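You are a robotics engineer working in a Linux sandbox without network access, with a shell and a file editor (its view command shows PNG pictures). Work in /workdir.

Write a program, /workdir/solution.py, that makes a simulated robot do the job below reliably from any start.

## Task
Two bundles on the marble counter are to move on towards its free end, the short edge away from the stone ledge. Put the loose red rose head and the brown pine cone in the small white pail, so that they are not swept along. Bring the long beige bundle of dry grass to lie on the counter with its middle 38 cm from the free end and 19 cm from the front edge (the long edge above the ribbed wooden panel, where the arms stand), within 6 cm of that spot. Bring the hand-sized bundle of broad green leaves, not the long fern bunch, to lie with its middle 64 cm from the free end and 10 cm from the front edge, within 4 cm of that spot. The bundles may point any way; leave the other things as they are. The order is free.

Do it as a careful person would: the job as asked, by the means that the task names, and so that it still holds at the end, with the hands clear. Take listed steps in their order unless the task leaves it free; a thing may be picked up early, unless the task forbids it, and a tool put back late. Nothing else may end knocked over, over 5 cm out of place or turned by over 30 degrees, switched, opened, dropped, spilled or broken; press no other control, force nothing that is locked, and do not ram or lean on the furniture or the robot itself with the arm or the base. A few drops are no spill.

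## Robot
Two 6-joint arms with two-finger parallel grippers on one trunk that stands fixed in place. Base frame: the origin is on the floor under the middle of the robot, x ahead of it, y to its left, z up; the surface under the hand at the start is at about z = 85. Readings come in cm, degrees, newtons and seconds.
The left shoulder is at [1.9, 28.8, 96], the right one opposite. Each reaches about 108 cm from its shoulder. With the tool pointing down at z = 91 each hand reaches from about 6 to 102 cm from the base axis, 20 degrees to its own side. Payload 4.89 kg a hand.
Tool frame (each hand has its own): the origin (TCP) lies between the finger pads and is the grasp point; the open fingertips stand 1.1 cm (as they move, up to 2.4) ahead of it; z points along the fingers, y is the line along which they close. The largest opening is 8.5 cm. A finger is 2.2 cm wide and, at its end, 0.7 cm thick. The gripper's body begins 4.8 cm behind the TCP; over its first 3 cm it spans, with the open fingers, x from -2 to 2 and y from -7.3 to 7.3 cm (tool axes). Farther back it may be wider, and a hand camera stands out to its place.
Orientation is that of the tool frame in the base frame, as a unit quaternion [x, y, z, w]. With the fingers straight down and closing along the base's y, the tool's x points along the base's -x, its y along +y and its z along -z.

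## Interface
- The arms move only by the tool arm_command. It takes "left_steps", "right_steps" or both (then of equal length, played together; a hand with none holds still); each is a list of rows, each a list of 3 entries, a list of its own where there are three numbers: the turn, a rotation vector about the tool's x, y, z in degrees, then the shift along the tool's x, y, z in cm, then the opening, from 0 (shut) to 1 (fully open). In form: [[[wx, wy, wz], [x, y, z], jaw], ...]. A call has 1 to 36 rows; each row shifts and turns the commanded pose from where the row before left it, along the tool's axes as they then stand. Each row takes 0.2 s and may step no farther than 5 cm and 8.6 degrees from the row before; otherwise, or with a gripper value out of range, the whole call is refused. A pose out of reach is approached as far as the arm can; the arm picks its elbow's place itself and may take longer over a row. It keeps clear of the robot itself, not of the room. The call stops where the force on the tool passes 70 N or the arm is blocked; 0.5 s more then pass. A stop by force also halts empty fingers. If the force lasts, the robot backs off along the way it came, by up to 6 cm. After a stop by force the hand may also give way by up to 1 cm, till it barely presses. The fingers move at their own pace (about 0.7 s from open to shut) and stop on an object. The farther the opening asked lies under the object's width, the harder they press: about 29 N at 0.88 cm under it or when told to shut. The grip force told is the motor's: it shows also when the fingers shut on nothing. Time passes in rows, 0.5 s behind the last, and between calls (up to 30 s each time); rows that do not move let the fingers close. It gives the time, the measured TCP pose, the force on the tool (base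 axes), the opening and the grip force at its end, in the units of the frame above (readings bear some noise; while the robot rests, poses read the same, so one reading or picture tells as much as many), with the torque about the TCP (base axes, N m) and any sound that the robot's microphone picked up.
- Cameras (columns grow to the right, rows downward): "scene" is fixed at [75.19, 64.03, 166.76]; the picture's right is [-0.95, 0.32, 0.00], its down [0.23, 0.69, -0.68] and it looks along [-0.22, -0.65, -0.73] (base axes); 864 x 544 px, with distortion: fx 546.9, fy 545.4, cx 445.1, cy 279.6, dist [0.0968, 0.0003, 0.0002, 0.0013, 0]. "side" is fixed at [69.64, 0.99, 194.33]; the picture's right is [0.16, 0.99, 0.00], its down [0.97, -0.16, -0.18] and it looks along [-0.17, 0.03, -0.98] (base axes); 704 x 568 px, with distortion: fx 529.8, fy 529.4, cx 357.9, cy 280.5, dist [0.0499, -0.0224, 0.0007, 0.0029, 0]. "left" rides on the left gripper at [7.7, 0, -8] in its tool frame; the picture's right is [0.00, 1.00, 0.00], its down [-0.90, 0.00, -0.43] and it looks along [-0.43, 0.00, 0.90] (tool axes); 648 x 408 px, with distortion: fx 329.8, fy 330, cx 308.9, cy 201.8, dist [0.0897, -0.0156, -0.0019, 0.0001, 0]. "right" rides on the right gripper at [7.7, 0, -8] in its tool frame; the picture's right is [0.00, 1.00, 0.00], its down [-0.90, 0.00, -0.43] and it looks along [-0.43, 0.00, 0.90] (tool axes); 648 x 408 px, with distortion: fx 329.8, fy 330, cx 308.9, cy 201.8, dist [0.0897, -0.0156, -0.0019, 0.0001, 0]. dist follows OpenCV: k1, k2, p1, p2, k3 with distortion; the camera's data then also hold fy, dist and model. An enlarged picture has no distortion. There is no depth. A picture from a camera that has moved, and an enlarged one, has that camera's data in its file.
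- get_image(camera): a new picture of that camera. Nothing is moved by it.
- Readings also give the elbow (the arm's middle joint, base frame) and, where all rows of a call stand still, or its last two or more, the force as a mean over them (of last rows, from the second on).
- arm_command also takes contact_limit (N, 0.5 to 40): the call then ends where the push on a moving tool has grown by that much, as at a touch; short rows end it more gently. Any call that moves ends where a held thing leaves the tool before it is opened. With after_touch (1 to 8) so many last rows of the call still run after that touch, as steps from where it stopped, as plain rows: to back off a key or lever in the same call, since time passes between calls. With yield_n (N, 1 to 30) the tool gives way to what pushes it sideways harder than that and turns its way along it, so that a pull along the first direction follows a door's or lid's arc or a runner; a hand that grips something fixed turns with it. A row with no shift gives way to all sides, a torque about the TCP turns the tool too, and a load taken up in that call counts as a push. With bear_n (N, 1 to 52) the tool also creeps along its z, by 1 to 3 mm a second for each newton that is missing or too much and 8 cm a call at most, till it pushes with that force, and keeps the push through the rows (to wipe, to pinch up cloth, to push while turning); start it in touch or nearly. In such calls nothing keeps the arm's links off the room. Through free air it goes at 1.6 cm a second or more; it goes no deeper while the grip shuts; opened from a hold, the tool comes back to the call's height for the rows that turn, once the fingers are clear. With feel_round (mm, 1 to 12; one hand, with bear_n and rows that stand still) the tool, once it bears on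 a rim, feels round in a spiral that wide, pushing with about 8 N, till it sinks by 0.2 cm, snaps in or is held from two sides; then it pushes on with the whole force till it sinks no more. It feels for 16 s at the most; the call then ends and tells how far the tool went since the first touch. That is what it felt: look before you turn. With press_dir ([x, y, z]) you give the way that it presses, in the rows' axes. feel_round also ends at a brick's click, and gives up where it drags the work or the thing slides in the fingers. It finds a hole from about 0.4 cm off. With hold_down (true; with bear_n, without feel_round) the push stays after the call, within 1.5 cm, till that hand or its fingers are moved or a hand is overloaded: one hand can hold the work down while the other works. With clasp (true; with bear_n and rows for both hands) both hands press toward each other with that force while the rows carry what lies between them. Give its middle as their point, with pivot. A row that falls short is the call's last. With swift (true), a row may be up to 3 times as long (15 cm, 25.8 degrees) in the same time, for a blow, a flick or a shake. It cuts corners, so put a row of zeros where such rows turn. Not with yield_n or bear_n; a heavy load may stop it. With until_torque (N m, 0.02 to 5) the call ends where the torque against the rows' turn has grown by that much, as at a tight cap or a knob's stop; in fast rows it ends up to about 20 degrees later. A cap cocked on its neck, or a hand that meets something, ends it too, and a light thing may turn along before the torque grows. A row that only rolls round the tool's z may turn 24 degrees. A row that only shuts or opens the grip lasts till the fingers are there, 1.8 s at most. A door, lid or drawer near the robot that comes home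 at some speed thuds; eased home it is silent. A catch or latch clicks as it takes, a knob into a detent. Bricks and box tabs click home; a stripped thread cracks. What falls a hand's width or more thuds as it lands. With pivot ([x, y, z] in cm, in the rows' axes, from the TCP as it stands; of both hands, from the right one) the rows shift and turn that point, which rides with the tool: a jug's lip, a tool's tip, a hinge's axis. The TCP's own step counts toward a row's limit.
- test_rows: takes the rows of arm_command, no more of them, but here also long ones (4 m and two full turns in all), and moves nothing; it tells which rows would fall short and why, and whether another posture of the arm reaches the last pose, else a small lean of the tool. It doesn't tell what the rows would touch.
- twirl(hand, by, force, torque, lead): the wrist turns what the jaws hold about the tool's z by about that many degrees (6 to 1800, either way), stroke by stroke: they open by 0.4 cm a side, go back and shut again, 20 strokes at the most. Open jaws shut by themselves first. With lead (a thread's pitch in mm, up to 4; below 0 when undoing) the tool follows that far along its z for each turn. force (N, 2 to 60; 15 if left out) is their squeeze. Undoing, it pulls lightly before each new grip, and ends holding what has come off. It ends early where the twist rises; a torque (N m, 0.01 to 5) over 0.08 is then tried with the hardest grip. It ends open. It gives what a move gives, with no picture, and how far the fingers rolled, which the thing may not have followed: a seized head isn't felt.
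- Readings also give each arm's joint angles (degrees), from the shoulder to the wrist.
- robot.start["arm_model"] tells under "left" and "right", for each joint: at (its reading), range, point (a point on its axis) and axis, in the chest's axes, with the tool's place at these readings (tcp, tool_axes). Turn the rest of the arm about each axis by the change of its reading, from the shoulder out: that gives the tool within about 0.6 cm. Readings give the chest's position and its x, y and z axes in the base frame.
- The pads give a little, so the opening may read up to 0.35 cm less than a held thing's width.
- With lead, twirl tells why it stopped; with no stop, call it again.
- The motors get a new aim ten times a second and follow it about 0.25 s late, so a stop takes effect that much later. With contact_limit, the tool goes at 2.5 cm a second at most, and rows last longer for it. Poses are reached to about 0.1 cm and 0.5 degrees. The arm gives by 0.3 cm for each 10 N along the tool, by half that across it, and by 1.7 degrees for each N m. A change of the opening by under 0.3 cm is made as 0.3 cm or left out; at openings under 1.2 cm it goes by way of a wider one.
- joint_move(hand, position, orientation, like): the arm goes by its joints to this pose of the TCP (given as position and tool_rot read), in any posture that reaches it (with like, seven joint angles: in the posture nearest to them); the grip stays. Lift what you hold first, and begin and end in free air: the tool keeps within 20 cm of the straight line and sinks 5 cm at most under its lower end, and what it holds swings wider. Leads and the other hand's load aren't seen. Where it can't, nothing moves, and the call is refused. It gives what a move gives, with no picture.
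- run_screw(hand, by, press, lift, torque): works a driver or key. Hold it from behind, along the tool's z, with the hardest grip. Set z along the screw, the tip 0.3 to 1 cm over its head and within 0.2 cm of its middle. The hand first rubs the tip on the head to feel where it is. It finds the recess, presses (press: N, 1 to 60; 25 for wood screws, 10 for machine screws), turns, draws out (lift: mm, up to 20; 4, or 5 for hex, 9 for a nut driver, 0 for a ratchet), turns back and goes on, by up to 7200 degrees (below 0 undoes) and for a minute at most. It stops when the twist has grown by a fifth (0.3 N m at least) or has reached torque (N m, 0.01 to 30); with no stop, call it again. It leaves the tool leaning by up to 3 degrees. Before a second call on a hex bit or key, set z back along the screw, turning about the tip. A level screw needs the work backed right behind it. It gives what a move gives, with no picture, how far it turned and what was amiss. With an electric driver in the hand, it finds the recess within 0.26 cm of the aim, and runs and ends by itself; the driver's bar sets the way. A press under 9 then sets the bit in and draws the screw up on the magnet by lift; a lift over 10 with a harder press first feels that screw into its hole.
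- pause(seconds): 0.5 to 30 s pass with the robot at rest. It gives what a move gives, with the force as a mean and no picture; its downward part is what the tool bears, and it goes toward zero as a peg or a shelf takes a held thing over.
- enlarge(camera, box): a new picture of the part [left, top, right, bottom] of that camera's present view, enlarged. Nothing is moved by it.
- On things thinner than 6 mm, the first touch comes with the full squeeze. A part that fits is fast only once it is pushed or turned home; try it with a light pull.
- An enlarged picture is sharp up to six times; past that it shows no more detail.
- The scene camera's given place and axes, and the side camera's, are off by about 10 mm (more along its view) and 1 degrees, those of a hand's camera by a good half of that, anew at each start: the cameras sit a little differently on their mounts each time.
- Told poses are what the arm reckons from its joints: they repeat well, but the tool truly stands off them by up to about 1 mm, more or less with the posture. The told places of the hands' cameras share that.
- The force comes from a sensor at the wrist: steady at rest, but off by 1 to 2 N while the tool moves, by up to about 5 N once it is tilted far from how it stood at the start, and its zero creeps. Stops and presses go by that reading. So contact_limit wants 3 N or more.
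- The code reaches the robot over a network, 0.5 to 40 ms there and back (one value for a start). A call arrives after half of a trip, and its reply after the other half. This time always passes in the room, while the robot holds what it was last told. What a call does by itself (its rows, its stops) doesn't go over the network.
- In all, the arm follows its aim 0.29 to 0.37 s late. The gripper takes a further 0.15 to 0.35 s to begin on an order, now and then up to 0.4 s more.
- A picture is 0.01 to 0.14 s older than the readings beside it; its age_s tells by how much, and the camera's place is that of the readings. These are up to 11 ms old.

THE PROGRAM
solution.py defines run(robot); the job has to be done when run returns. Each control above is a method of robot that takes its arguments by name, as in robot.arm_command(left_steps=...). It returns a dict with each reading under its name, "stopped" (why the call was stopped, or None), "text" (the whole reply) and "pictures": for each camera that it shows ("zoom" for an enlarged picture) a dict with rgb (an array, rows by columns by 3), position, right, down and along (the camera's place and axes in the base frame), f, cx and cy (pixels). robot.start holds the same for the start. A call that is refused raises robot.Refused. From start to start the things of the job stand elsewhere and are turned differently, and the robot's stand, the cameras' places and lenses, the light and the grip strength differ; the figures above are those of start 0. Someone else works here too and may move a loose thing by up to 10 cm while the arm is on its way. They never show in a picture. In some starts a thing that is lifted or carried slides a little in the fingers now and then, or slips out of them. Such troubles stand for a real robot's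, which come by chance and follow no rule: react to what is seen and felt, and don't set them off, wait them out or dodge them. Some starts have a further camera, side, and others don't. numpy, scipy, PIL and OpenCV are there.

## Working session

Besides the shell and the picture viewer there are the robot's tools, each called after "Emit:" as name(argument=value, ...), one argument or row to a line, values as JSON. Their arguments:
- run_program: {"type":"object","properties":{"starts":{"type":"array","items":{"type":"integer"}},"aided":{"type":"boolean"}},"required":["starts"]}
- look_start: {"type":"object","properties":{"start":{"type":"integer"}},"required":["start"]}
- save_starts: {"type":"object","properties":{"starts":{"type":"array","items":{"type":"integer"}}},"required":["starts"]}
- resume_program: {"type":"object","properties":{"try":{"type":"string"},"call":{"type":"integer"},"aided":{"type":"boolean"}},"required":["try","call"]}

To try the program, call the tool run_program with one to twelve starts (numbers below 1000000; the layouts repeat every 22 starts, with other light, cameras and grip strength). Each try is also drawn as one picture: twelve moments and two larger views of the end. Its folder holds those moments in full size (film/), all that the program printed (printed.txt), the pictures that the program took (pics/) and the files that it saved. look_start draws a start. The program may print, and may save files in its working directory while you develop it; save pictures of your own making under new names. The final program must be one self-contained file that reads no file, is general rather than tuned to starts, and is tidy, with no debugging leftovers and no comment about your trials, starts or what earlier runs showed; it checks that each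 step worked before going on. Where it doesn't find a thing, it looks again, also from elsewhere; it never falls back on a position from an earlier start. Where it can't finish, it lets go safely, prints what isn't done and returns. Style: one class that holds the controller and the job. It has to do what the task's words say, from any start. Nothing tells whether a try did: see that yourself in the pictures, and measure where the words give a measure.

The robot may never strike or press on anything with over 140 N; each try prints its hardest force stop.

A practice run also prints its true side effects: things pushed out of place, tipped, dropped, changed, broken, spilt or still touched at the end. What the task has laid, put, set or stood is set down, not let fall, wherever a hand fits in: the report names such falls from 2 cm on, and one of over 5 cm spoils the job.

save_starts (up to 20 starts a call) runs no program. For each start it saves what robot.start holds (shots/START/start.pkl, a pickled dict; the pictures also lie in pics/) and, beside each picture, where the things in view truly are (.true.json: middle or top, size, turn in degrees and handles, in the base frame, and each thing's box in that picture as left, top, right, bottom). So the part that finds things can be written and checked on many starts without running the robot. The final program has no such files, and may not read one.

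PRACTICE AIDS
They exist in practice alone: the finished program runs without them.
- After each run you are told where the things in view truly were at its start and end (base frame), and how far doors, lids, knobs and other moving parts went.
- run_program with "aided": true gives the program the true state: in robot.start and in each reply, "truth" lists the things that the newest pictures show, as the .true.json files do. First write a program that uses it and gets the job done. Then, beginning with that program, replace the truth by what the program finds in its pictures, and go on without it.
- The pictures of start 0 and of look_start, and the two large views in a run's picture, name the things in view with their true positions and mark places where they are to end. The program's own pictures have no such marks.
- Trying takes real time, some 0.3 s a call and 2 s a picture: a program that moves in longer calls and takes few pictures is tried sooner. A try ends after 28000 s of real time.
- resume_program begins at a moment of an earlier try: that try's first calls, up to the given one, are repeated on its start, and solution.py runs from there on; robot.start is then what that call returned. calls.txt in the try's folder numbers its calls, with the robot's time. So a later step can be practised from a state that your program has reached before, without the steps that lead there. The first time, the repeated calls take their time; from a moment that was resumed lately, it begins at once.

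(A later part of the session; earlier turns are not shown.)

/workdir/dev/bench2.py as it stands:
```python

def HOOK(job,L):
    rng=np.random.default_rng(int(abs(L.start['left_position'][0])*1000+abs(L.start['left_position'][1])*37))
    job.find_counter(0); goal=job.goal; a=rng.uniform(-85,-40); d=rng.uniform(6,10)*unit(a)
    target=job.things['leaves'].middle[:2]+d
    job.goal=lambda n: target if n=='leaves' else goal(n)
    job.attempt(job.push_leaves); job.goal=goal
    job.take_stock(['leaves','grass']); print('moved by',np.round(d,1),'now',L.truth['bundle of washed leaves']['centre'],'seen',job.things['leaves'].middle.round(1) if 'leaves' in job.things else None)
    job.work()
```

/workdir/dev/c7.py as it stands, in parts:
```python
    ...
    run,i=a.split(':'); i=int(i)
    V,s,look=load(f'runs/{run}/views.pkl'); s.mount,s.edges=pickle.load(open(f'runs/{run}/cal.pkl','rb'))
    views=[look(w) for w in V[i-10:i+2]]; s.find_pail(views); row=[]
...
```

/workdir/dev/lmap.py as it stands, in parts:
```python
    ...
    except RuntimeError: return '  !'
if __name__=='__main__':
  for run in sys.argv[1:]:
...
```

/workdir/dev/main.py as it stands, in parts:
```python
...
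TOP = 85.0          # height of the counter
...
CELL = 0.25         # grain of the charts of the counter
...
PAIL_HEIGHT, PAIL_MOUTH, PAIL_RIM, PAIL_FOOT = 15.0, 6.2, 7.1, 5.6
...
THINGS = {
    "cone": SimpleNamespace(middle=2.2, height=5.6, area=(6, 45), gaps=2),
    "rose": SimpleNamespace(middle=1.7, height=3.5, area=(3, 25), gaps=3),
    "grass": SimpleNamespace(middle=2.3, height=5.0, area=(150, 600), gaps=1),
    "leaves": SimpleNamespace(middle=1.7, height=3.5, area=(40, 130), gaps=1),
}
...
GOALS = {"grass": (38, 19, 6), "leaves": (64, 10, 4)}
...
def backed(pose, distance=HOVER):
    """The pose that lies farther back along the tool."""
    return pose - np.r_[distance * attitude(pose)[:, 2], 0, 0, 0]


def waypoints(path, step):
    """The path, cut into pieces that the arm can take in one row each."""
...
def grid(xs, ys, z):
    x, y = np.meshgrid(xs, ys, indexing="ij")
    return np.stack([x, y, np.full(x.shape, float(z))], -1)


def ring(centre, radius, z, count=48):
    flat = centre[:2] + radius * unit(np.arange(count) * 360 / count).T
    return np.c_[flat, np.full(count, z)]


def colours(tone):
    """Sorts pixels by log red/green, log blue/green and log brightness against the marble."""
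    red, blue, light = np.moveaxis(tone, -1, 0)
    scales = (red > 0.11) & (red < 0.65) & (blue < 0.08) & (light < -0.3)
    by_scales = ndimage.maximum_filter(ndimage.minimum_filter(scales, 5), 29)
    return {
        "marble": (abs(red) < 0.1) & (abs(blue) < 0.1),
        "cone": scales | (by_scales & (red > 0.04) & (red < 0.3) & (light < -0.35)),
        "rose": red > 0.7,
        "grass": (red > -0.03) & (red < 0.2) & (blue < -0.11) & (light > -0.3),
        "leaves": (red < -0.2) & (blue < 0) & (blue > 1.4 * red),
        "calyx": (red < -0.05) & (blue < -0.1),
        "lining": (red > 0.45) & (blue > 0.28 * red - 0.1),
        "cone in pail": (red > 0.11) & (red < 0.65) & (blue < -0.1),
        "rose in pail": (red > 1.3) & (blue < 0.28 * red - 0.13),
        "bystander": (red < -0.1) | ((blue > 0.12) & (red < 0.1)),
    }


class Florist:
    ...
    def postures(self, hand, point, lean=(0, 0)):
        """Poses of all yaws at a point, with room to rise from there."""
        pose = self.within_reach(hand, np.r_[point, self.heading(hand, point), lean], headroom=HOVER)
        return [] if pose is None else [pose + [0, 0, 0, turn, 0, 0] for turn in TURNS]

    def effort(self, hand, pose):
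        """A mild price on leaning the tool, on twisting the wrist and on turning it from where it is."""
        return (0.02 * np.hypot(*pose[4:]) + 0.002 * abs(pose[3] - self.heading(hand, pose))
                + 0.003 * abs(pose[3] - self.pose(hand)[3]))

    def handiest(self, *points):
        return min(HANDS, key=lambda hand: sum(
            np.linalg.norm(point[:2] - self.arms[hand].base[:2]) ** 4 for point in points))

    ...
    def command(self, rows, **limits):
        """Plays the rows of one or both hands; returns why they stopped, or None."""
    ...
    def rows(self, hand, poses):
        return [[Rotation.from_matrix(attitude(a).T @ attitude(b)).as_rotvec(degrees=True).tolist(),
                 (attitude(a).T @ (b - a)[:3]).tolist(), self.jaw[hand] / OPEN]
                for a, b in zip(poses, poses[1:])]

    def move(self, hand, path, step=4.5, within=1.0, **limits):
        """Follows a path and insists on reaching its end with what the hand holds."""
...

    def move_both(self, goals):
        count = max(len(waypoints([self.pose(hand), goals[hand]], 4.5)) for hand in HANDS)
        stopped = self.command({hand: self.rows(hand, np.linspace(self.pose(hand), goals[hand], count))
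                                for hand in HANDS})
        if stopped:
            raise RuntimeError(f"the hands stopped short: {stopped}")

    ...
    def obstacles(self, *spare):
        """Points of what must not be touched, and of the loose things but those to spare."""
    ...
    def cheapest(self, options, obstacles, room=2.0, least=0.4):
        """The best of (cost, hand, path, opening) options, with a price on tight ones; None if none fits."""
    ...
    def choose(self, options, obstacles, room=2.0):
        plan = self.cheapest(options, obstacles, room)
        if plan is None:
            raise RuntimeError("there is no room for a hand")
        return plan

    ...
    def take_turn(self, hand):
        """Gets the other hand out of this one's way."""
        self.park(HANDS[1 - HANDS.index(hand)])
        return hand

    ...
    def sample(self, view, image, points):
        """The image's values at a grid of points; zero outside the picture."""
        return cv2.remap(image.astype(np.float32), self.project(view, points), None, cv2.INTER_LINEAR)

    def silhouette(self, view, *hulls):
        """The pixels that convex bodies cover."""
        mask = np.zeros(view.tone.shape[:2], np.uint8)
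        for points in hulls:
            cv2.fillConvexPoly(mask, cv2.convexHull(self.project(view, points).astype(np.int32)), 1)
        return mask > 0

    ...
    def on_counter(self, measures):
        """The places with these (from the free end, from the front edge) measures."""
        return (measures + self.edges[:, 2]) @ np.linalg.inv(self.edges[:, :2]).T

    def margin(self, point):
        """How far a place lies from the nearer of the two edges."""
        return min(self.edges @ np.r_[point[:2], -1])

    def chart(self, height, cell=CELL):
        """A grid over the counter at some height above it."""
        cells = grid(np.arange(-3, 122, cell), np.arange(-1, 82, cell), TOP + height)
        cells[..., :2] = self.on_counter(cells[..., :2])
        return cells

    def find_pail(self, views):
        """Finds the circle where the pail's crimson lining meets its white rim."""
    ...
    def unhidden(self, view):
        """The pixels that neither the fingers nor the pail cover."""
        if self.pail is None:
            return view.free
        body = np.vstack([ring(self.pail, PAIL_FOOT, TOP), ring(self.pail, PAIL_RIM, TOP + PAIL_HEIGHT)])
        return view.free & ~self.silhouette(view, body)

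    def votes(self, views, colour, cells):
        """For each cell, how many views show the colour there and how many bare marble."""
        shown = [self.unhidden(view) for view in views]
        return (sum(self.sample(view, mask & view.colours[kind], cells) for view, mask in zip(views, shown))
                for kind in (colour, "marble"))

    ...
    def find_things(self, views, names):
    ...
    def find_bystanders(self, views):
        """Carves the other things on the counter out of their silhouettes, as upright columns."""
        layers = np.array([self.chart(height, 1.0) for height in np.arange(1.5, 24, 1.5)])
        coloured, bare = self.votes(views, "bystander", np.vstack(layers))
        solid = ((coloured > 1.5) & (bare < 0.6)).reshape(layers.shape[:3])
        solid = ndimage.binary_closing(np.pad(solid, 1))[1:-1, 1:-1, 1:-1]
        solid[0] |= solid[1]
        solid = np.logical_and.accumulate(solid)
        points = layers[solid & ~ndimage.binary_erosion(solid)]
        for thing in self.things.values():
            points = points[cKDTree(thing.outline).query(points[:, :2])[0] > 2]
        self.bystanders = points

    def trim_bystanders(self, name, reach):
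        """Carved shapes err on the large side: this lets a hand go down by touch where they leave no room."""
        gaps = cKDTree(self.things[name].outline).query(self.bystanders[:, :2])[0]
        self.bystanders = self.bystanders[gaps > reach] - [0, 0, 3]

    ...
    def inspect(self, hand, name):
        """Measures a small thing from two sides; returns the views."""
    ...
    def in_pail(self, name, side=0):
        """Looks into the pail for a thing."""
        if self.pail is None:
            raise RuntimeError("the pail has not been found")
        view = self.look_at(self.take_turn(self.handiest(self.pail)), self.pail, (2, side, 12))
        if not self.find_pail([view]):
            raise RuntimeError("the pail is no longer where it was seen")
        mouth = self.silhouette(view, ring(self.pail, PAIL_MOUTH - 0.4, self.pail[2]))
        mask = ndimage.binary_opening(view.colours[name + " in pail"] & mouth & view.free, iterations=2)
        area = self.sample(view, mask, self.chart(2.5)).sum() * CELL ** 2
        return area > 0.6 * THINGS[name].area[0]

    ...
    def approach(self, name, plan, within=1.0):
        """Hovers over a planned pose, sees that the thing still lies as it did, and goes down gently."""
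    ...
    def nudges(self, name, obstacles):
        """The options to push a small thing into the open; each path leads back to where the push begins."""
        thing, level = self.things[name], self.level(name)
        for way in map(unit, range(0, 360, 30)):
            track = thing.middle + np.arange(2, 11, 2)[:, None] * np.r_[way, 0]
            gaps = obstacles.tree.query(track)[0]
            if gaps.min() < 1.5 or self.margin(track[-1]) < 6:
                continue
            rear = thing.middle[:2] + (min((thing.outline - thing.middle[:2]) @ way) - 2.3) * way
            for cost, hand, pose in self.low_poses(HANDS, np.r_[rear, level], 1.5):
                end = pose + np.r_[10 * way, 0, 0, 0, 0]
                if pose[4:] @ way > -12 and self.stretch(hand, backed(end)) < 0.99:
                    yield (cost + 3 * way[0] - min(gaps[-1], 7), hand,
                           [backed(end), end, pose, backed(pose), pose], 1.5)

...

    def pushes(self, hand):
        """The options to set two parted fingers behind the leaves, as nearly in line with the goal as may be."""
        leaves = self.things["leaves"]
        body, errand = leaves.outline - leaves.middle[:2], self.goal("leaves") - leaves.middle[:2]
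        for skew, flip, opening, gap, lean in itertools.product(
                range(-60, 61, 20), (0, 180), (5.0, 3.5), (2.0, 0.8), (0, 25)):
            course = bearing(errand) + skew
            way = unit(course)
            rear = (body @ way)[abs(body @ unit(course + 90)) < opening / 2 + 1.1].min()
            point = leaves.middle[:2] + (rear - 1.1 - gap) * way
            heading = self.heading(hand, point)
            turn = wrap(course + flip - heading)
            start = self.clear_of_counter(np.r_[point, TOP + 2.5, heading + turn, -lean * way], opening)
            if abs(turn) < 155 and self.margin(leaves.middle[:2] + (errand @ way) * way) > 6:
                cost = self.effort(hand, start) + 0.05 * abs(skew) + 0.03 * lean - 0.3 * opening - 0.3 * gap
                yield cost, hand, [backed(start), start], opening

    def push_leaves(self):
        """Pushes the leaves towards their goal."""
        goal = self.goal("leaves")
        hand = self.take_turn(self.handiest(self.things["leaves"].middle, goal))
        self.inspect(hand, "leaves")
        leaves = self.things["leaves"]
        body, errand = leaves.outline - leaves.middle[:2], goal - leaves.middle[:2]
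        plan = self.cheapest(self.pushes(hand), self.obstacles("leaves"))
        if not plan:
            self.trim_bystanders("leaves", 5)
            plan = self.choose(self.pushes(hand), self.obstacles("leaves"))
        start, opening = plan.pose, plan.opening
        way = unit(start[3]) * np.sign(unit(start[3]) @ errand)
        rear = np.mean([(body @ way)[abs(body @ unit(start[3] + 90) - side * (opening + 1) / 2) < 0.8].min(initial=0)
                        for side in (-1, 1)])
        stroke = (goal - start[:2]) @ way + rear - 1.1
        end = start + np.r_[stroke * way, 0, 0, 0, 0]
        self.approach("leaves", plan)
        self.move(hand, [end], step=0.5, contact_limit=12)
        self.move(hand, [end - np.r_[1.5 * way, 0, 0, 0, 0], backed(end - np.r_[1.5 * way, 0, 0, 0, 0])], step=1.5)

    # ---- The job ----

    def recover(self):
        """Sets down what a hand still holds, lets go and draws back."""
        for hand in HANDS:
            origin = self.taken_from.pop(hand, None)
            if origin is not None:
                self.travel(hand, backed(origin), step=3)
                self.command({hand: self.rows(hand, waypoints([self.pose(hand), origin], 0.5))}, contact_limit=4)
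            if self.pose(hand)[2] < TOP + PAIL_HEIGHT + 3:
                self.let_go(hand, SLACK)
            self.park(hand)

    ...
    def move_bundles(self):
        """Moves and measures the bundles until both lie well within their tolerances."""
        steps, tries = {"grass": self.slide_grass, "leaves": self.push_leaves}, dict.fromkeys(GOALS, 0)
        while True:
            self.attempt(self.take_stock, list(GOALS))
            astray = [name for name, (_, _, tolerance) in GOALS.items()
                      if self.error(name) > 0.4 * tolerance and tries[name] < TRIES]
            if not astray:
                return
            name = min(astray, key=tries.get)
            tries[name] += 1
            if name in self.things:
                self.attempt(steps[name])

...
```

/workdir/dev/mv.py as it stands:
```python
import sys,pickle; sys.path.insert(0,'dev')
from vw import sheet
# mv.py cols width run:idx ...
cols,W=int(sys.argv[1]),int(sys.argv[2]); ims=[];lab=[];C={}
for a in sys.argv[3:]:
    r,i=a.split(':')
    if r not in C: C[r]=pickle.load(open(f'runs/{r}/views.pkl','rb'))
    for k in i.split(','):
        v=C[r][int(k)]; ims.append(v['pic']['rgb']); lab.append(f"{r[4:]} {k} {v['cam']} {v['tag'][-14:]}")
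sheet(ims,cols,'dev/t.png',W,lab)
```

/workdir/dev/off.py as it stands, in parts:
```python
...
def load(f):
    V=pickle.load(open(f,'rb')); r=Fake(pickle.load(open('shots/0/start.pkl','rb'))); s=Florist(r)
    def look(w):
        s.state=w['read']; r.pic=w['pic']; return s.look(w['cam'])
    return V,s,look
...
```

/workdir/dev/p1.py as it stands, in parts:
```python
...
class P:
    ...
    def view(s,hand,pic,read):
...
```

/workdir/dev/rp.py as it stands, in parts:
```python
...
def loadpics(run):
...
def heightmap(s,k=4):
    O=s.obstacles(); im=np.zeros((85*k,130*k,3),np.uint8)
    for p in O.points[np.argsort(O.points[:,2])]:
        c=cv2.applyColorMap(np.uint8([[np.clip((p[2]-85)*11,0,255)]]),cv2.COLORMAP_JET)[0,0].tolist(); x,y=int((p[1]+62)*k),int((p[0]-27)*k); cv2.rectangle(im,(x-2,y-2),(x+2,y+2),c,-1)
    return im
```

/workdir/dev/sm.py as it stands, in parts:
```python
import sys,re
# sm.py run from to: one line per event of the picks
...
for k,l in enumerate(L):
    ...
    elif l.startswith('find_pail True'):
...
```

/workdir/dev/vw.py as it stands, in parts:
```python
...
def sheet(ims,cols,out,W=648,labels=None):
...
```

Emit:
run_program(
  starts=[0,1,2],
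  aided=true,
)

```text
start 0: the program ran to its end; ended at 126 s after 91 calls; force stops 0; side effects: none; picture: runs/027_start0/film.png
truly, at the start (base frame, cm): rose head middle [39.9, -5.7, 86.7], turned 116.0 degrees; dye pail middle [81.3, -0.6, 92.5], turned 65.0 degrees; pine cone middle [74.0, -16.8, 87.8], turned 121.0 degrees; dry grass bundle middle [62.0, 3.0, 87.7], turned 0.0 degrees; marble counter top [49.0, 10.0, 85.0], turned -90.0 degrees; bundle of washed leaves middle [45.4, -22.7, 86.7], turned 0.0 degrees
truly, at the end (base frame, cm): rose head middle [39.9, -5.7, 86.7], turned 116.0 degrees; dye pail middle [81.3, -0.6, 92.5], turned 65.0 degrees; pine cone middle [74.0, -16.8, 87.8], turned 121.0 degrees; dry grass bundle middle [62.0, 3.0, 87.7], turned 0.0 degrees; marble counter top [49.0, 10.0, 85.0], turned -90.0 degrees; bundle of washed leaves middle [44.6, -22.2, 86.7], turned -1.0 degrees; fern bunch middle [52.0, -43.2, 89.4], turned -90.0 degrees; rose petal middle [36.5, -46.3, 85.1], turned 110.0 degrees; rose petal middle [62.2, 60.2, 85.2], turned -100.0 degrees
truly, parts that move: blue tape dispenser roll turns from 0 (shut) to 360 (open) degrees: -0 at the start, -0 to -0 on the way, -0 at the end; blue small tape dispenser roll turns from 0 (shut) to 360 (open) degrees: -0 at the start, -0 to -0 on the way, -0 at the end
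3 N (0, 8) open 2.5 z 89.0 87.9 [0.0, -0.7, 0.6] [0.8, -0.6, 1.0] None moved [ 0.5 -8.6  0. ]
3 N (4, 6) open 0.0 z 90.7 90.8 [1.3, -0.9, 0.6] [0.2, -1.1, 1.5] None moved [3.3 4.7 0. ]
3 N (-5, 5) open 2.5 z 90.8 90.7 [0.7, 0.1, 1.7] [1.7, -1.5, 3.6] None moved [-4.6  4.4  0. ]

start 1: the program ran to its end; ended at 131 s after 91 calls; force stops 0; side effects: none; picture: runs/027_start1/film.png
truly, at the start (base frame, cm): rose head middle [37.0, -1.4, 86.7], turned 4.0 degrees; dye pail middle [93.5, -16.1, 92.5], turned 168.0 degrees; pine cone middle [85.8, 9.1, 87.8], turned 121.0 degrees; dry grass bundle middle [62.0, 3.0, 87.7], turned 0.0 degrees; marble counter top [49.0, 10.0, 85.0], turned -90.0 degrees; bundle of washed leaves middle [45.4, -22.7, 86.7], turned 0.0 degrees; fern bunch middle [52.0, -43.2, 89.4], turned -90.0 degrees
truly, at the end (base frame, cm): rose head middle [37.0, -1.4, 86.7], turned 4.0 degrees; dye pail middle [93.5, -16.1, 92.5], turned 168.0 degrees; pine cone middle [85.8, 9.1, 87.8], turned 121.0 degrees; dry grass bundle middle [62.0, 3.0, 87.7], turned 0.0 degrees; marble counter top [49.0, 10.0, 85.0], turned -90.0 degrees; bundle of washed leaves middle [44.3, -4.7, 86.7], turned -1.0 degrees; fern bunch middle [52.0, -43.2, 89.4], turned -90.0 degrees; rose petal middle [36.6, -46.3, 85.1], turned 110.0 degrees; rose petal middle [62.2, 60.3, 85.2], turned -100.0 degrees
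truly, parts that move: blue tape dispenser roll turns from 0 (shut) to 360 (open) degrees: -0 at the start, -0 to -0 on the way, -0 at the end; blue small tape dispenser roll turns from 0 (shut) to 360 (open) degrees: -0 at the start, -0 to -0 on the way, -0 at the end
5 N (0, 8) open 2.5 z 90.7 90.5 [0.1, 0.3, 0.6] [-0.2, -1.4, 4.0] None moved [-0.2  7.3  0. ]
5 N (4, 6) open 0.0 z 90.7 90.6 [0.6, 0.2, 0.4] [-0.9, -2.2, 5.4] None moved [3.8 5.8 0. ]
5 N (-5, 5) open 2.5 z 90.7 90.6 [-0.2, 1.0, 0.7] [2.3, -1.7, 5.1] None moved [-4.7  4.9  0. ]

start 2: the program ran to its end; ended at 130 s after 92 calls; force stops 0; side effects: none; picture: runs/027_start2/film.png
truly, at the start (base frame, cm): rose head middle [40.0, 19.4, 86.7], turned 170.0 degrees; dye pail middle [87.7, -5.7, 92.5], turned -143.0 degrees; pine cone middle [83.2, 9.4, 87.8], turned 66.0 degrees; dry grass bundle middle [62.0, 8.0, 87.7], turned 0.0 degrees; marble counter top [49.0, 15.0, 85.0], turned -90.0 degrees; bundle of washed leaves middle [45.4, -17.7, 86.7], turned 0.0 degrees; fern bunch middle [52.0, -38.2, 89.4], turned -90.0 degrees; posy in blue paper middle [94.4, -45.3, 95.8], turned -90.0 degrees; rose petal middle [36.6, -41.3, 85.1], turned 110.0 degrees
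truly, at the end (base frame, cm): rose head middle [40.0, 19.4, 86.7], turned 170.0 degrees; dye pail middle [87.7, -5.7, 92.5], turned -143.0 degrees; pine cone middle [83.2, 9.4, 87.8], turned 66.0 degrees; dry grass bundle middle [62.0, 8.0, 87.7], turned 0.0 degrees; marble counter top [49.0, 15.0, 85.0], turned -90.0 degrees; bundle of washed leaves middle [44.4, 0.3, 86.7], turned -6.0 degrees; fern bunch middle [52.0, -38.2, 89.4], turned -90.0 degrees; rose petal middle [36.6, -41.3, 85.1], turned 110.0 degrees
truly, parts that move: blue tape dispenser roll turns from 0 (shut) to 360 (open) degrees: -0 at the start, -0 to -0 on the way, -0 at the end; blue small tape dispenser roll turns from 0 (shut) to 360 (open) degrees: -0 at the start, -0 to -0 on the way, -0 at the end
8 N (0, 8) open 2.5 z 90.8 90.4 [-0.2, -0.8, 0.4] [0.2, -4.8, 8.6] None moved [-0.2  7.3  0. ]
8 N (4, 6) open 0.0 z 90.7 90.6 [-0.4, -0.4, 0.6] [-1.3, -3.7, 8.2] None moved [4.1 5.9 0. ]
8 N (-5, 5) open 2.5 z 90.7 90.6 [-0.2, -0.4, 1.5] [1.7, -2.7, 8.4] None moved [-4.9  4.8  0. ]
```

```bash
cd /workdir && python - <<'EOF'
s=open('dev/main.py').read()
def rep(a,b,n=1):
    global s
    assert s.count(a)==n,(a,s.count(a))
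    s=s.replace(a,b)
i=s.index("    def pushes(self, hand):"); j=s.index("    # ---- The job ----")
s=s[:i]+'''    def slide_leaves(self):
        """Lays two fingertips lightly on the leaves and slides them forwards, clear of the grass, and to their goal."""
        goal = self.goal("leaves")
        hand = self.take_turn(self.handiest(self.things["leaves"].middle, goal))
        self.inspect(hand, "leaves")
        middle = self.things["leaves"].middle
        from_end, from_front = self.measures(middle)
        stops = (self.on_counter([from_end, min(from_front, GOALS["leaves"][1])]), goal)
        shifts = [np.r_[stop - middle[:2], 0, 0, 0, 0] for stop in stops]
        options = [(self.effort(hand, pose), hand, [pose + shifts[1], pose + shifts[0], pose], 2.5)
                   for pose in self.postures(hand, np.r_[middle[:2], TOP + 8.5])]
        plan = self.cheapest(options, self.obstacles("leaves"), room=4)
        if not plan:
            self.trim_bystanders("leaves", 5)
            plan = self.choose(options, self.obstacles("leaves"), room=4)
        self.approach("leaves", plan)
        if not self.feel_down(hand, backed(plan.pose, -4), 0.15):
            raise RuntimeError("the fingers met nothing")
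        touch = self.pose(hand)
        self.move(hand, [touch, touch + shifts[0], touch + shifts[1]], step=0.5, within=2.0, bear_n=5)
        self.move(hand, [backed(self.pose(hand))], step=2)

'''+s[j:]
rep('self.push_leaves}','self.slide_leaves}')
rep('''    def move_both(self''','''    def feel_down(self, hand, goal, step):
        """Goes towards a pose until it touches something; tells whether it did."""
        return bool(self.command({hand: self.rows(hand, waypoints([self.pose(hand), goal], step))}, contact_limit=3))

    def move_both(self''')
rep('''                self.command({hand: self.rows(hand, waypoints([self.pose(hand), origin], 0.5))}, contact_limit=4)
''','''                self.feel_down(hand, origin, 0.5)
''')
rep('''    def margin(self, point):
        """How far a place lies from the nearer of the two edges."""
        return min(self.edges @ np.r_[point[:2], -1])
''','''    def measures(self, point):
        return self.edges @ np.r_[point[:2], -1]
''')
rep("self.margin(track[-1]) < 6","self.measures(track[-1]).min() < 6")
open('dev/main.py','w').write(s)
EOF
sed -i 's/push_leaves/slide_leaves/' dev/tail.py dev/bench2.py; cp dev/main_v024.py solution.py
python - <<'EOF'
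import sys; sys.path.insert(0,'dev')
from rp import *
from vw import sheet
ims=[];lab=[]
def check(s,view,name):
    if not s.find_pail([view]): return None
    mouth=s.silhouette(view,ring(s.pail,PAIL_MOUTH-0.4,s.pail[2]))
    mask=ndimage.binary_opening(view.colours[name+' in pail']&mouth&view.free,iterations=2)
    ys,xs=np.nonzero(mouth); return s.sample(view,mask,s.chart(2.5)).sum()*CELL**2,(xs.min(),ys.min(),xs.max(),ys.max())
V,s,look,views=loadpics('025_start149'); s.find_pail(views); P=s.pail.copy()
for i,w in enumerate(V):
    s.state={**s.robot.start,**w['read']}; p=s.pose(w['cam'])
    if np.linalg.norm(p[:2]-P[:2])<7 and 110.5<p[2]<114:
        v=look(w); r=check(s,v,'rose')
        if r is None: print(i,'no pail'); continue
        a,(x0,y0,x1,y1)=r; print(i,p.round(0),round(a,2),round(check(s,v,'cone')[0],1))
        cx,cy=(x0+x1)//2,(y0+y1)//2; im=np.pad(w['pic']['rgb'],((130,130),(130,130),(0,0)))[cy:cy+260,cx:cx+260]; ims.append(im); lab.append(f'{i} {a:.1f}')
sheet(ims[:12],6,'dev/t.png',260,lab)
EOF
```

```text
15 [  87.  -25.  112. -147.    8.    0.] 0.0 8.8
21 [ 88. -23. 112. 153.   8.   1.] 0.57 7.5
44 [ 89. -20. 112. 143.  12.   0.] 0.27 10.0
67 [  90.  -27.  112. -137.   10.    0.] 1.48 9.1
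90 [  88.  -25.  111. -147.    8.    0.] 1.45 6.9
113 [ 89. -20. 112. 143.  12.   0.] 1.76 8.4
136 [  90.  -27.  112. -137.   10.    0.] 1.72 7.9
159 [  88.  -25.  112. -147.    8.    0.] 1.65 8.6
182 [ 89. -20. 112. 143.  12.   1.] 1.7 10.3
239 [  88.  -25.  111. -147.    8.    1.] 1.87 7.2
```

View /workdir/dev/t.png

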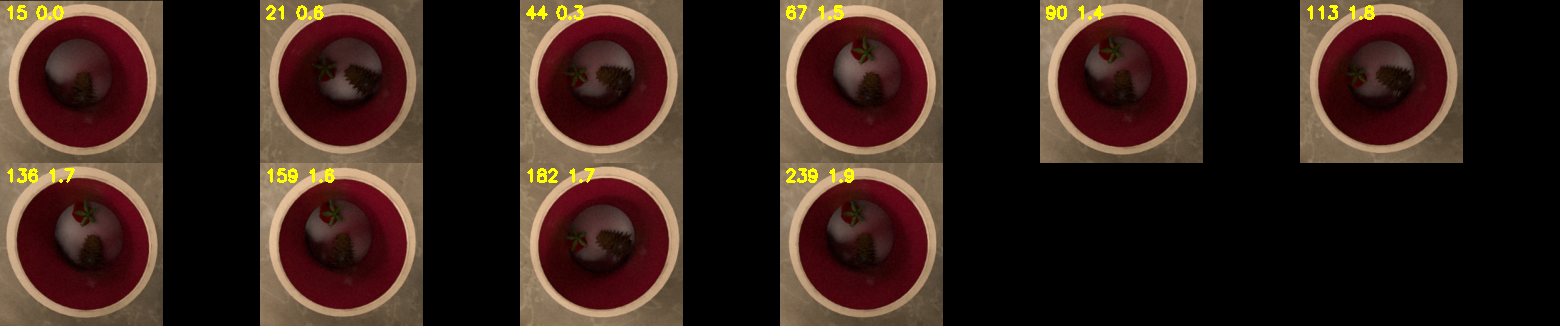

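```bash
cd /workdir && cat > dev/c8.py <<'EOF'
import sys; sys.path.insert(0,'dev')
from rp import *
from multiprocessing import Pool
def areas(s,view):
    if not s.find_pail([view]): return None
    mouth=s.silhouette(view,ring(s.pail,PAIL_MOUTH-0.4,s.pail[2])); red,blue,light=np.moveaxis(view.tone,-1,0)
    R=view.colours['rose in pail']
    def A(m): return s.sample(view,ndimage.binary_opening(m&mouth&view.free,iterations=2),s.chart(2.5)).sum()*CELL**2
    return [A(R)]+[A(R|((red<t)&(blue<-0.1))) for t in (-0.05,0.05)]+[A(view.colours['cone in pail'])]
def one(run):
    out=[]
    if os.path.exists(f'runs/{run}/views.pkl') and os.path.exists(f'runs/{run}/cal.pkl'):
        V,s,look=load(f'runs/{run}/views.pkl'); s.mount,s.edges=pickle.load(open(f'runs/{run}/cal.pkl','rb'))
        C=[(i,w) for i,w in enumerate(V) if w['tag'].endswith('in_pail')]
        for i,w in C:
            T=w['truth']; a=areas(s,look(w))
            if a is None: continue
            inside=lambda n: bool(np.linalg.norm(np.subtract(T[n]['centre'][:2],s.pail[:2]))<6) if n in T else None
            out.append((run,i,inside('rose head'),inside('pine cone'),*a))
    else:
        V,s,look,views=loadpics(run); s.find_pail(views); P=s.pail.copy()
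        for i,w in enumerate(V):
            s.state={**s.robot.start,**w['read']}; p=s.pose(w['cam'])
            if np.linalg.norm(p[:2]-P[:2])<7 and 110.8<p[2]<114:
                a=areas(s,look(w))
                if a: out.append((run,i,None,None,*a))
    return out
if __name__=='__main__':
    runs=[os.path.basename(r) for r in sorted(glob.glob('runs/01[5-8]_*')+glob.glob('runs/02[2-6]_*'))]
    with Pool() as P: R=sum(P.map(one,runs,1),[])
    pickle.dump(R,open('dev/pailviews.pkl','wb'))
    A=np.array([r[4:] for r in R]); print(len(R))
    for nm,sel in (('rose in',[r[2] is True for r in R]),('rose out',[r[2] is False for r in R]),('unknown',[r[2] is None for r in R])):
        print(nm,sum(sel)); 
        for k in range(3): print('  ',k,np.histogram(A[sel][:,k],[0,0.05,0.3,0.6,1,1.5,1.8,2.5,4,99])[0])
    for nm,sel in (('cone in',[r[3] is True for r in R]),('cone out',[r[3] is False for r in R])): print(nm,np.histogram(A[sel][:,3],[0,0.05,1,2,3.6,5,99])[0])
    for r in R:
        if 0.2<r[6]<3: print(r[:4],np.round(r[4:],1))
EOF
timeout 560 python dev/c8.py
```

```text
473
rose in 55
   0 [ 5  0  0  0  0  1  0 20 29]
   1 [ 3  0  1  0  0  0  1 11 39]
   2 [ 3  0  1  0  0  0  0  5 46]
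rose out 234
   0 [233   1   0   0   0   0   0   0   0]
   1 [233   1   0   0   0   0   0   0   0]
   2 [233   1   0   0   0   0   0   0   0]
unknown 184
   0 [114   3   1   1   2   4   2  10  47]
   1 [114   2   1   2   0   0   5   9  51]
   2 [114   2   0   1   0   2   1   8  56]
cone in [  5   0   0   0   0 159]
cone out [124   1   0   0   0   0]
('015_start111', 20, None, None) [ 2.   2.   2.  11.8]
('018_start20', 110, True, True) [0.  2.5 2.8 9.9]
('023_start1', 110, True, True) [0.  0.3 0.5 0. ]
('024_start142', 15, None, None) [ 0.7  0.7  0.7 13.8]
('025_start149', 21, None, None) [0.6 0.6 1.7 7.5]
('025_start149', 44, None, None) [ 0.3  0.8  1.6 10. ]
('025_start154', 29, None, None) [ 0.2  0.2  0.2 11.5]
```

```bash
cd /workdir && python - <<'EOF'
s=open('dev/main.py').read()
def rep(a,b,n=1):
    global s
    assert s.count(a)==n,(a,s.count(a))
    s=s.replace(a,b)
rep('''"rose in pail": (red > 1.3) & (blue < 0.28 * red - 0.13),''','''"rose in pail": ((red > 1.3) & (blue < 0.28 * red - 0.13)) | ((red < 0.05) & (blue < -0.1)),''')
rep("return area > 0.6 * THINGS[name].area[0]","return area > 0.45 * THINGS[name].area[0]")
open('dev/main.py','w').write(s)
import pickle,os
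R=pickle.load(open('dev/pailviews.pkl','rb')); B=[r for r in R if (r[2] is True and r[6]<1.35) or (r[3] is True and r[7]<2.7)]
for r in B: print(r[:4],[round(float(x),1) for x in r[4:]])
os.system('python dev/mv.py 5 310 '+' '.join(f'{r[0]}:{r[1]}' for r in B))
EOF
```

```text
('017_start16', 73, False, True) [0.0, 0.0, 0.0, 0.0]
('017_start16', 138, True, True) [0.0, 0.0, 0.0, 0.0]
('018_start1', 238, True, False) [0.0, 0.0, 0.0, 0.0]
('018_start6', 59, False, True) [0.0, 0.0, 0.0, 0.0]
('022_start18', 33, True, True) [0.0, 0.0, 0.0, 0.0]
('023_start1', 110, True, True) [0.0, 0.3, 0.5, 0.0]
```

View /workdir/dev/t.png

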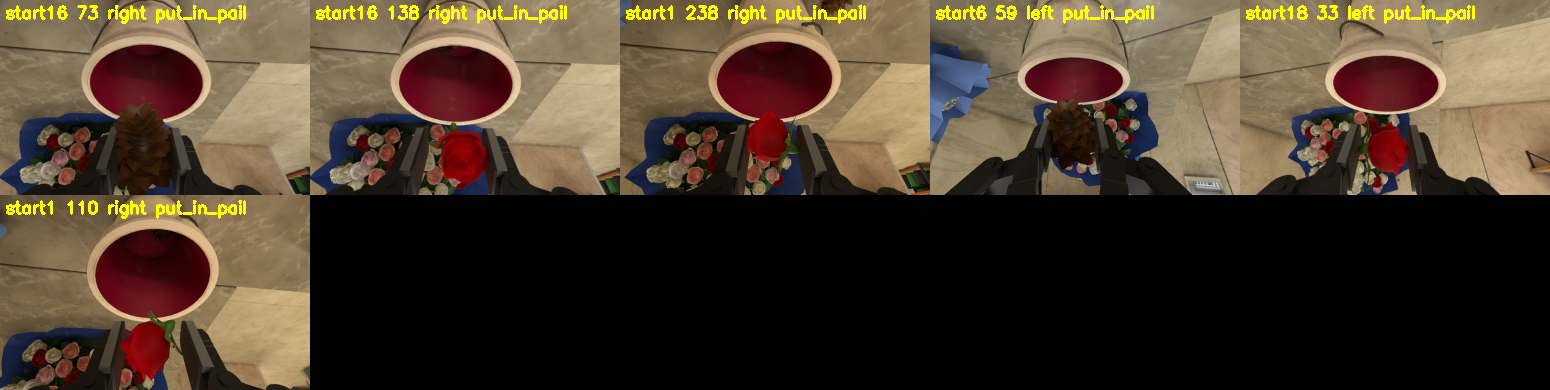

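```bash
cd /workdir && python - <<'EOF'
import sys; sys.path.insert(0,'dev')
from rp import *
from vw import sheet
V,s,look,views=loadpics('025_start151'); idx=[]
for i,w in enumerate(V[:50]):
    s.state={**s.robot.start,**w['read']}; p=s.pose(w['cam'])
    if i>13 and p[2]<111.2: print(i,w['n'],w['cam'],p.round(1)); idx.append(i)
sheet([V[i]['pic']['rgb'] for i in idx[:8]],4,'dev/t.png',390,[f"{i} #{V[i]['n']}" for i in idx])
EOF
grep -A22 "^-- rose views \['76" <(python dev/sm.py 023_start14 0 60) | grep -v "4.8 gap" | cut -c1-100 | head -12; grep -E "^  #(24[3-9]|25[0-7]|28[0-6]) " runs/023_start14/log.txt | grep -v view | cut -c1-125
```

```text
25 75 right [ 74.6 -24.2 111.1 -39.   -0.   -0.2]
26 77 right [ 69.7 -30.4 111.2 -39.   -0.1  -0.1]
27 81 right [ 72.6 -27.3  94.5 -39.1  -0.1   0.2]
40 115 right [ 69.7 -30.4 111.1 -38.6   0.2   0.1]
41 119 right [ 72.6 -27.6  94.5 -39.1  -0.2  -0. ]
42 121 right [ 72.5 -27.6  87.5 -39.1  -0.2  -0.1]
43 136 right [ 87.5 -21.5 106.5 -24.9   0.1   0.1]
45 146 right [  57.2    4.6  110.6 -115.8   -0.    -0.3]
46 148 right [  50.1    8.1  110.7 -115.9    0.3    0.2]
47 151 right [  53.4    6.6   94.4 -105.8   -0.4    0.2]
48 154 right [  53.4    6.7   87.5 -105.8    0.1   -0.1]
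49 197 right [ 87.8 -21.2 106.  -95.1   0.   -0.1]
-- rose views ['76', '77'] ([66.3, -31.9, 86.4], 167, 12)
   right [66.7, -31.9, 88.3, -103.2, -16.0, 0.0] 6.0 gap 1.1 cpu 4.8 s0.91v78
   !! take_hold RAISED the right hand stopped short: stopped in row 7 (right
-- rose views ['90', '91'] ([66.4, -31.5, 86.4], -169, 11)
   right [66.4, -31.1, 88.3, -22.8, -0.0, -16.0] 7.2 gap 1.5 cpu 2.6 s0.97v92
   !! take_hold RAISED the right hand stopped short: stopped in row 13 (righ
-- rose views ['104', '105'] ([66.5, -31.5, 86.4], -168, 11)
   right [66.5, -31.5, 87.6, 7.2, 0.0, 0.0] 8.5 gap 1.6 cpu 3.3 s0.94v106 s0.99v107
   held #321 ask4.30 w4.32 g0.0
   !! put_in_pail RAISED drop 21
-- rose views ['119', '120'] ([66.4, -31.2, 86.4], -170, 12)
   right [66.4, -31.2, 87.6, 7.6, 0.0, 0.0] 8.5 gap 1.5 cpu 2.4 s0.96v121 s1.0v122
  #244 t340 l n9 [40.0, 45.0, 120.0, -0.1, 0.1, -0.2] ask8.50 w8.52 g0.1 F[-1.0, 0.0, -0.1] J6 -28.4 
  #245 t341 r n4 [68.4, -28.5, 110.7, -33.0, -0.0, -0.5] ask8.50 w8.52 g0.1 F[-0.1, -0.3, -0.3] J6 33.3 
  #247 t343 r n3 [62.9, -34.2, 110.7, -53.2, 0.1, 0.5] ask8.50 w8.52 g0.0 F[0.1, 0.0, -0.4] J6 47.2 
  #249 t350 r n1 [62.9, -34.2, 110.6, -53.1, 0.1, 0.4] ask6.00 w6.04 g0.0 F[-0.2, -0.1, -0.3] J6 47.2 
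  #250 t353 r n11 [68.7, -32.0, 95.0, -103.0, -15.9, 0.0] ask6.00 w6.04 g0.1 F[-0.5, -0.3, -0.1] J6 100.4 
  #252 t355 r n15 [68.0, -31.9, 92.8, -103.0, -15.9, 0.0] ask6.00 w6.04 g0.4 F[0.0, -0.1, 0.1] J6 100.4 stopped in row 7 (rig
  #253 t356 r n1 [68.0, -31.9, 92.8, -103.0, -15.9, 0.0] ask6.84 w6.84 g0.3 F[0.4, -0.4, -0.1] J6 100.5 
  #254 t358 r n4 [69.9, -31.9, 99.4, -103.0, -15.9, 0.0] ask6.84 w6.84 g0.0 F[-0.2, -0.4, -1.2] J6 100.5 
  #255 t361 r n16 [40.0, -34.8, 120.0, -0.3, -0.1, -0.3] ask6.84 w6.84 g0.1 F[0.1, -0.1, -0.8] J6 -10.1 
  #256 t363 r n1 [40.0, -34.8, 120.1, -0.3, -0.0, -0.3] ask8.50 w8.52 g0.0 F[0.2, -0.2, -1.2] J6 -10.2 
  #257 t366 r n11 [82.8, -18.4, 111.8, -30.0, -0.2, 0.2] ask8.50 w8.52 g0.1 F[-0.2, -0.3, -0.7] J6 37.5 
  #280 t393 r n1 [64.0, -34.8, 110.7, -32.8, -0.2, -0.2] ask7.20 w7.24 g0.1 F[-0.2, -0.2, -0.8] J6 26.8 
  #281 t395 r n6 [66.5, -29.2, 95.1, -22.8, -0.1, -16.2] ask7.20 w7.24 g0.0 F[0.3, -0.5, -0.5] J6 29.0 
  #283 t398 r n15 [66.5, -30.6, 90.2, -22.5, 0.1, -15.8] ask7.20 w7.24 g0.3 F[0.5, -1.2, -0.8] J6 26.9 stopped in row 13 (rig
  #284 t399 r n1 [66.5, -30.6, 90.2, -22.5, 0.1, -15.8] ask8.04 w8.04 g0.1 F[0.6, -0.7, -0.7] J6 26.9 
  #285 t401 r n4 [66.5, -28.6, 97.0, -22.5, 0.1, -15.8] ask8.04 w8.04 g0.0 F[0.2, -0.9, -1.0] J6 28.8 
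  #286 t403 r n9 [39.9, -34.9, 119.9, -0.0, 0.6, -0.1] ask8.04 w8.04 g0.0 F[0.5, 0.1, -0.8] J6 -10.9 
```

View /workdir/dev/t.png

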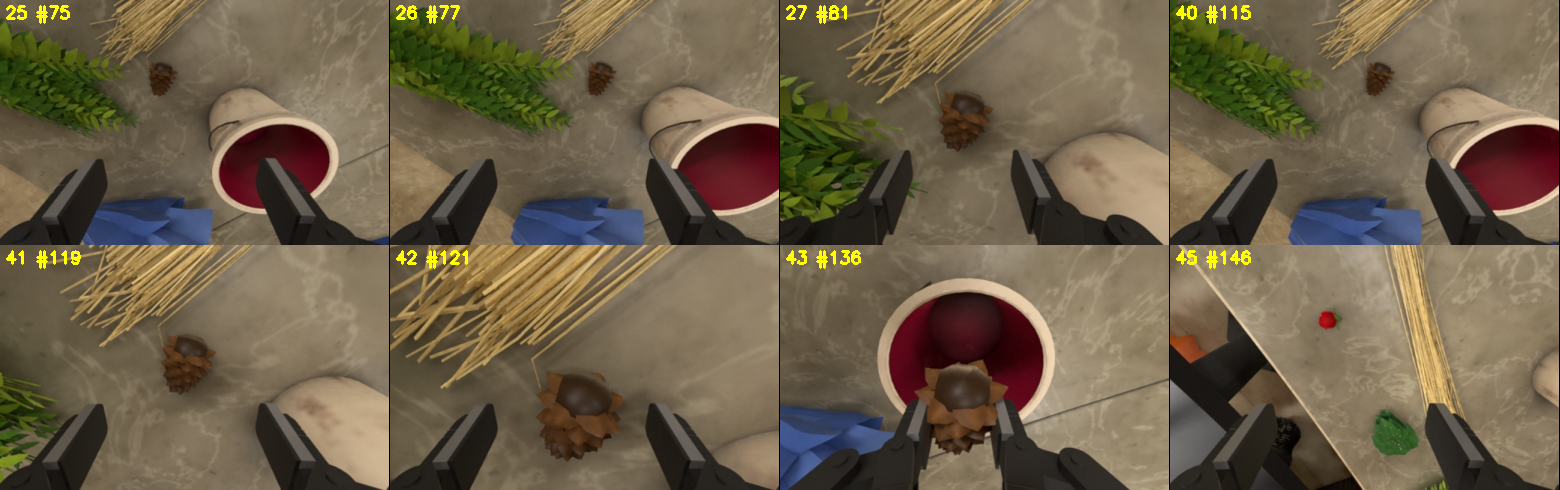

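```bash
cd /workdir && python - <<'EOF'
s=open('dev/main.py').read()
def rep(a,b,n=1):
    global s
    assert s.count(a)==n,(a,s.count(a))
    s=s.replace(a,b)
rep('''    return {
        "marble"''','''    fronds = (red < -0.05) & (blue < np.minimum(-0.25, 1.4 * red))
    return {
        "marble"''')
rep('''        "bystander":''','''        "fronds": ndimage.maximum_filter(ndimage.binary_opening(fronds, np.ones((2, 2))), 13),
        "bystander":''')
rep('''        solid = np.logical_and.accumulate(solid)
''','''        solid = np.logical_and.accumulate(solid)
        low = np.vstack(layers[:6])
        green, _ = self.votes(views, "fronds", low)
        seen = sum(self.sample(view, self.unhidden(view), low) for view in views)
        solid[:6] |= (green > np.maximum(1.5, 0.85 * seen)).reshape(solid[:6].shape)
''')
rep('"""Carves the other things on the counter out of their silhouettes, as upright columns."""',
    '"""Carves the other things out of their silhouettes: as upright columns, but for overhanging fronds."""')
open('dev/main.py','w').write(s)
EOF
python - <<'EOF'
import sys; sys.path.insert(0,'dev')
from rp import *
ims=[]
for run,i,name,touch in (('025_start151',25,'cone',[(69.6,-31),(68,-32.9)]),('023_start14',76,'rose',[(64.5,-31.1)]),('023_start11',55,'cone',[(67,-34.5)]),('025_start149',10,'cone',[])):
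    if run[:3]=='025': V,s,look,_=loadpics(run)
    else: V,s,look=load(f'runs/{run}/views.pkl'); s.mount,s.edges=pickle.load(open(f'runs/{run}/cal.pkl','rb'))
    views=[look(w) for w in V[i-10:i+2]]; s.find_pail(views); s.find_things(views,THINGS); t=time.time(); s.find_bystanders(views); print(time.time()-t,list(s.things))
    cells=grid(np.arange(28,82,0.14),np.arange(-62,-8,0.14),TOP+6)
    im=np.stack([s.sample(views[10],V[i]['pic']['rgb'][...,c],cells) for c in (2,1,0)],-1).astype(np.uint8); P=s.bystanders
    for p in P[np.argsort(P[:,2])]:
        c=cv2.applyColorMap(np.uint8([[(p[2]-85)*11]]),cv2.COLORMAP_JET)[0,0].tolist(); cv2.circle(im,(int((p[1]+62)/.14),int((p[0]-28)/.14)),1,c,-1)
    for p in touch: cv2.drawMarker(im,(int((p[1]+62)/.14),int((p[0]-28)/.14)),(255,0,255),0,12,2); print(run,'gap to touch',np.linalg.norm(P[(P[:,2]>90)][:,:2]-p,axis=1).min().round(1))
    ims.append(np.vstack([im,cv2.resize(heightmap(s),(im.shape[1],252))]))
cv2.imwrite('dev/t.png',np.hstack(ims))
EOF
```

```text
0.6701083183288574 ['cone', 'rose', 'grass', 'leaves']
025_start151 gap to touch 0.8
025_start151 gap to touch 0.8
0.5805866718292236 ['cone', 'rose', 'grass', 'leaves']
023_start14 gap to touch 3.4
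0.41274070739746094 ['cone', 'rose', 'grass', 'leaves']
023_start11 gap to touch 2.0
0.542231559753418 ['cone', 'rose', 'grass', 'leaves']
```

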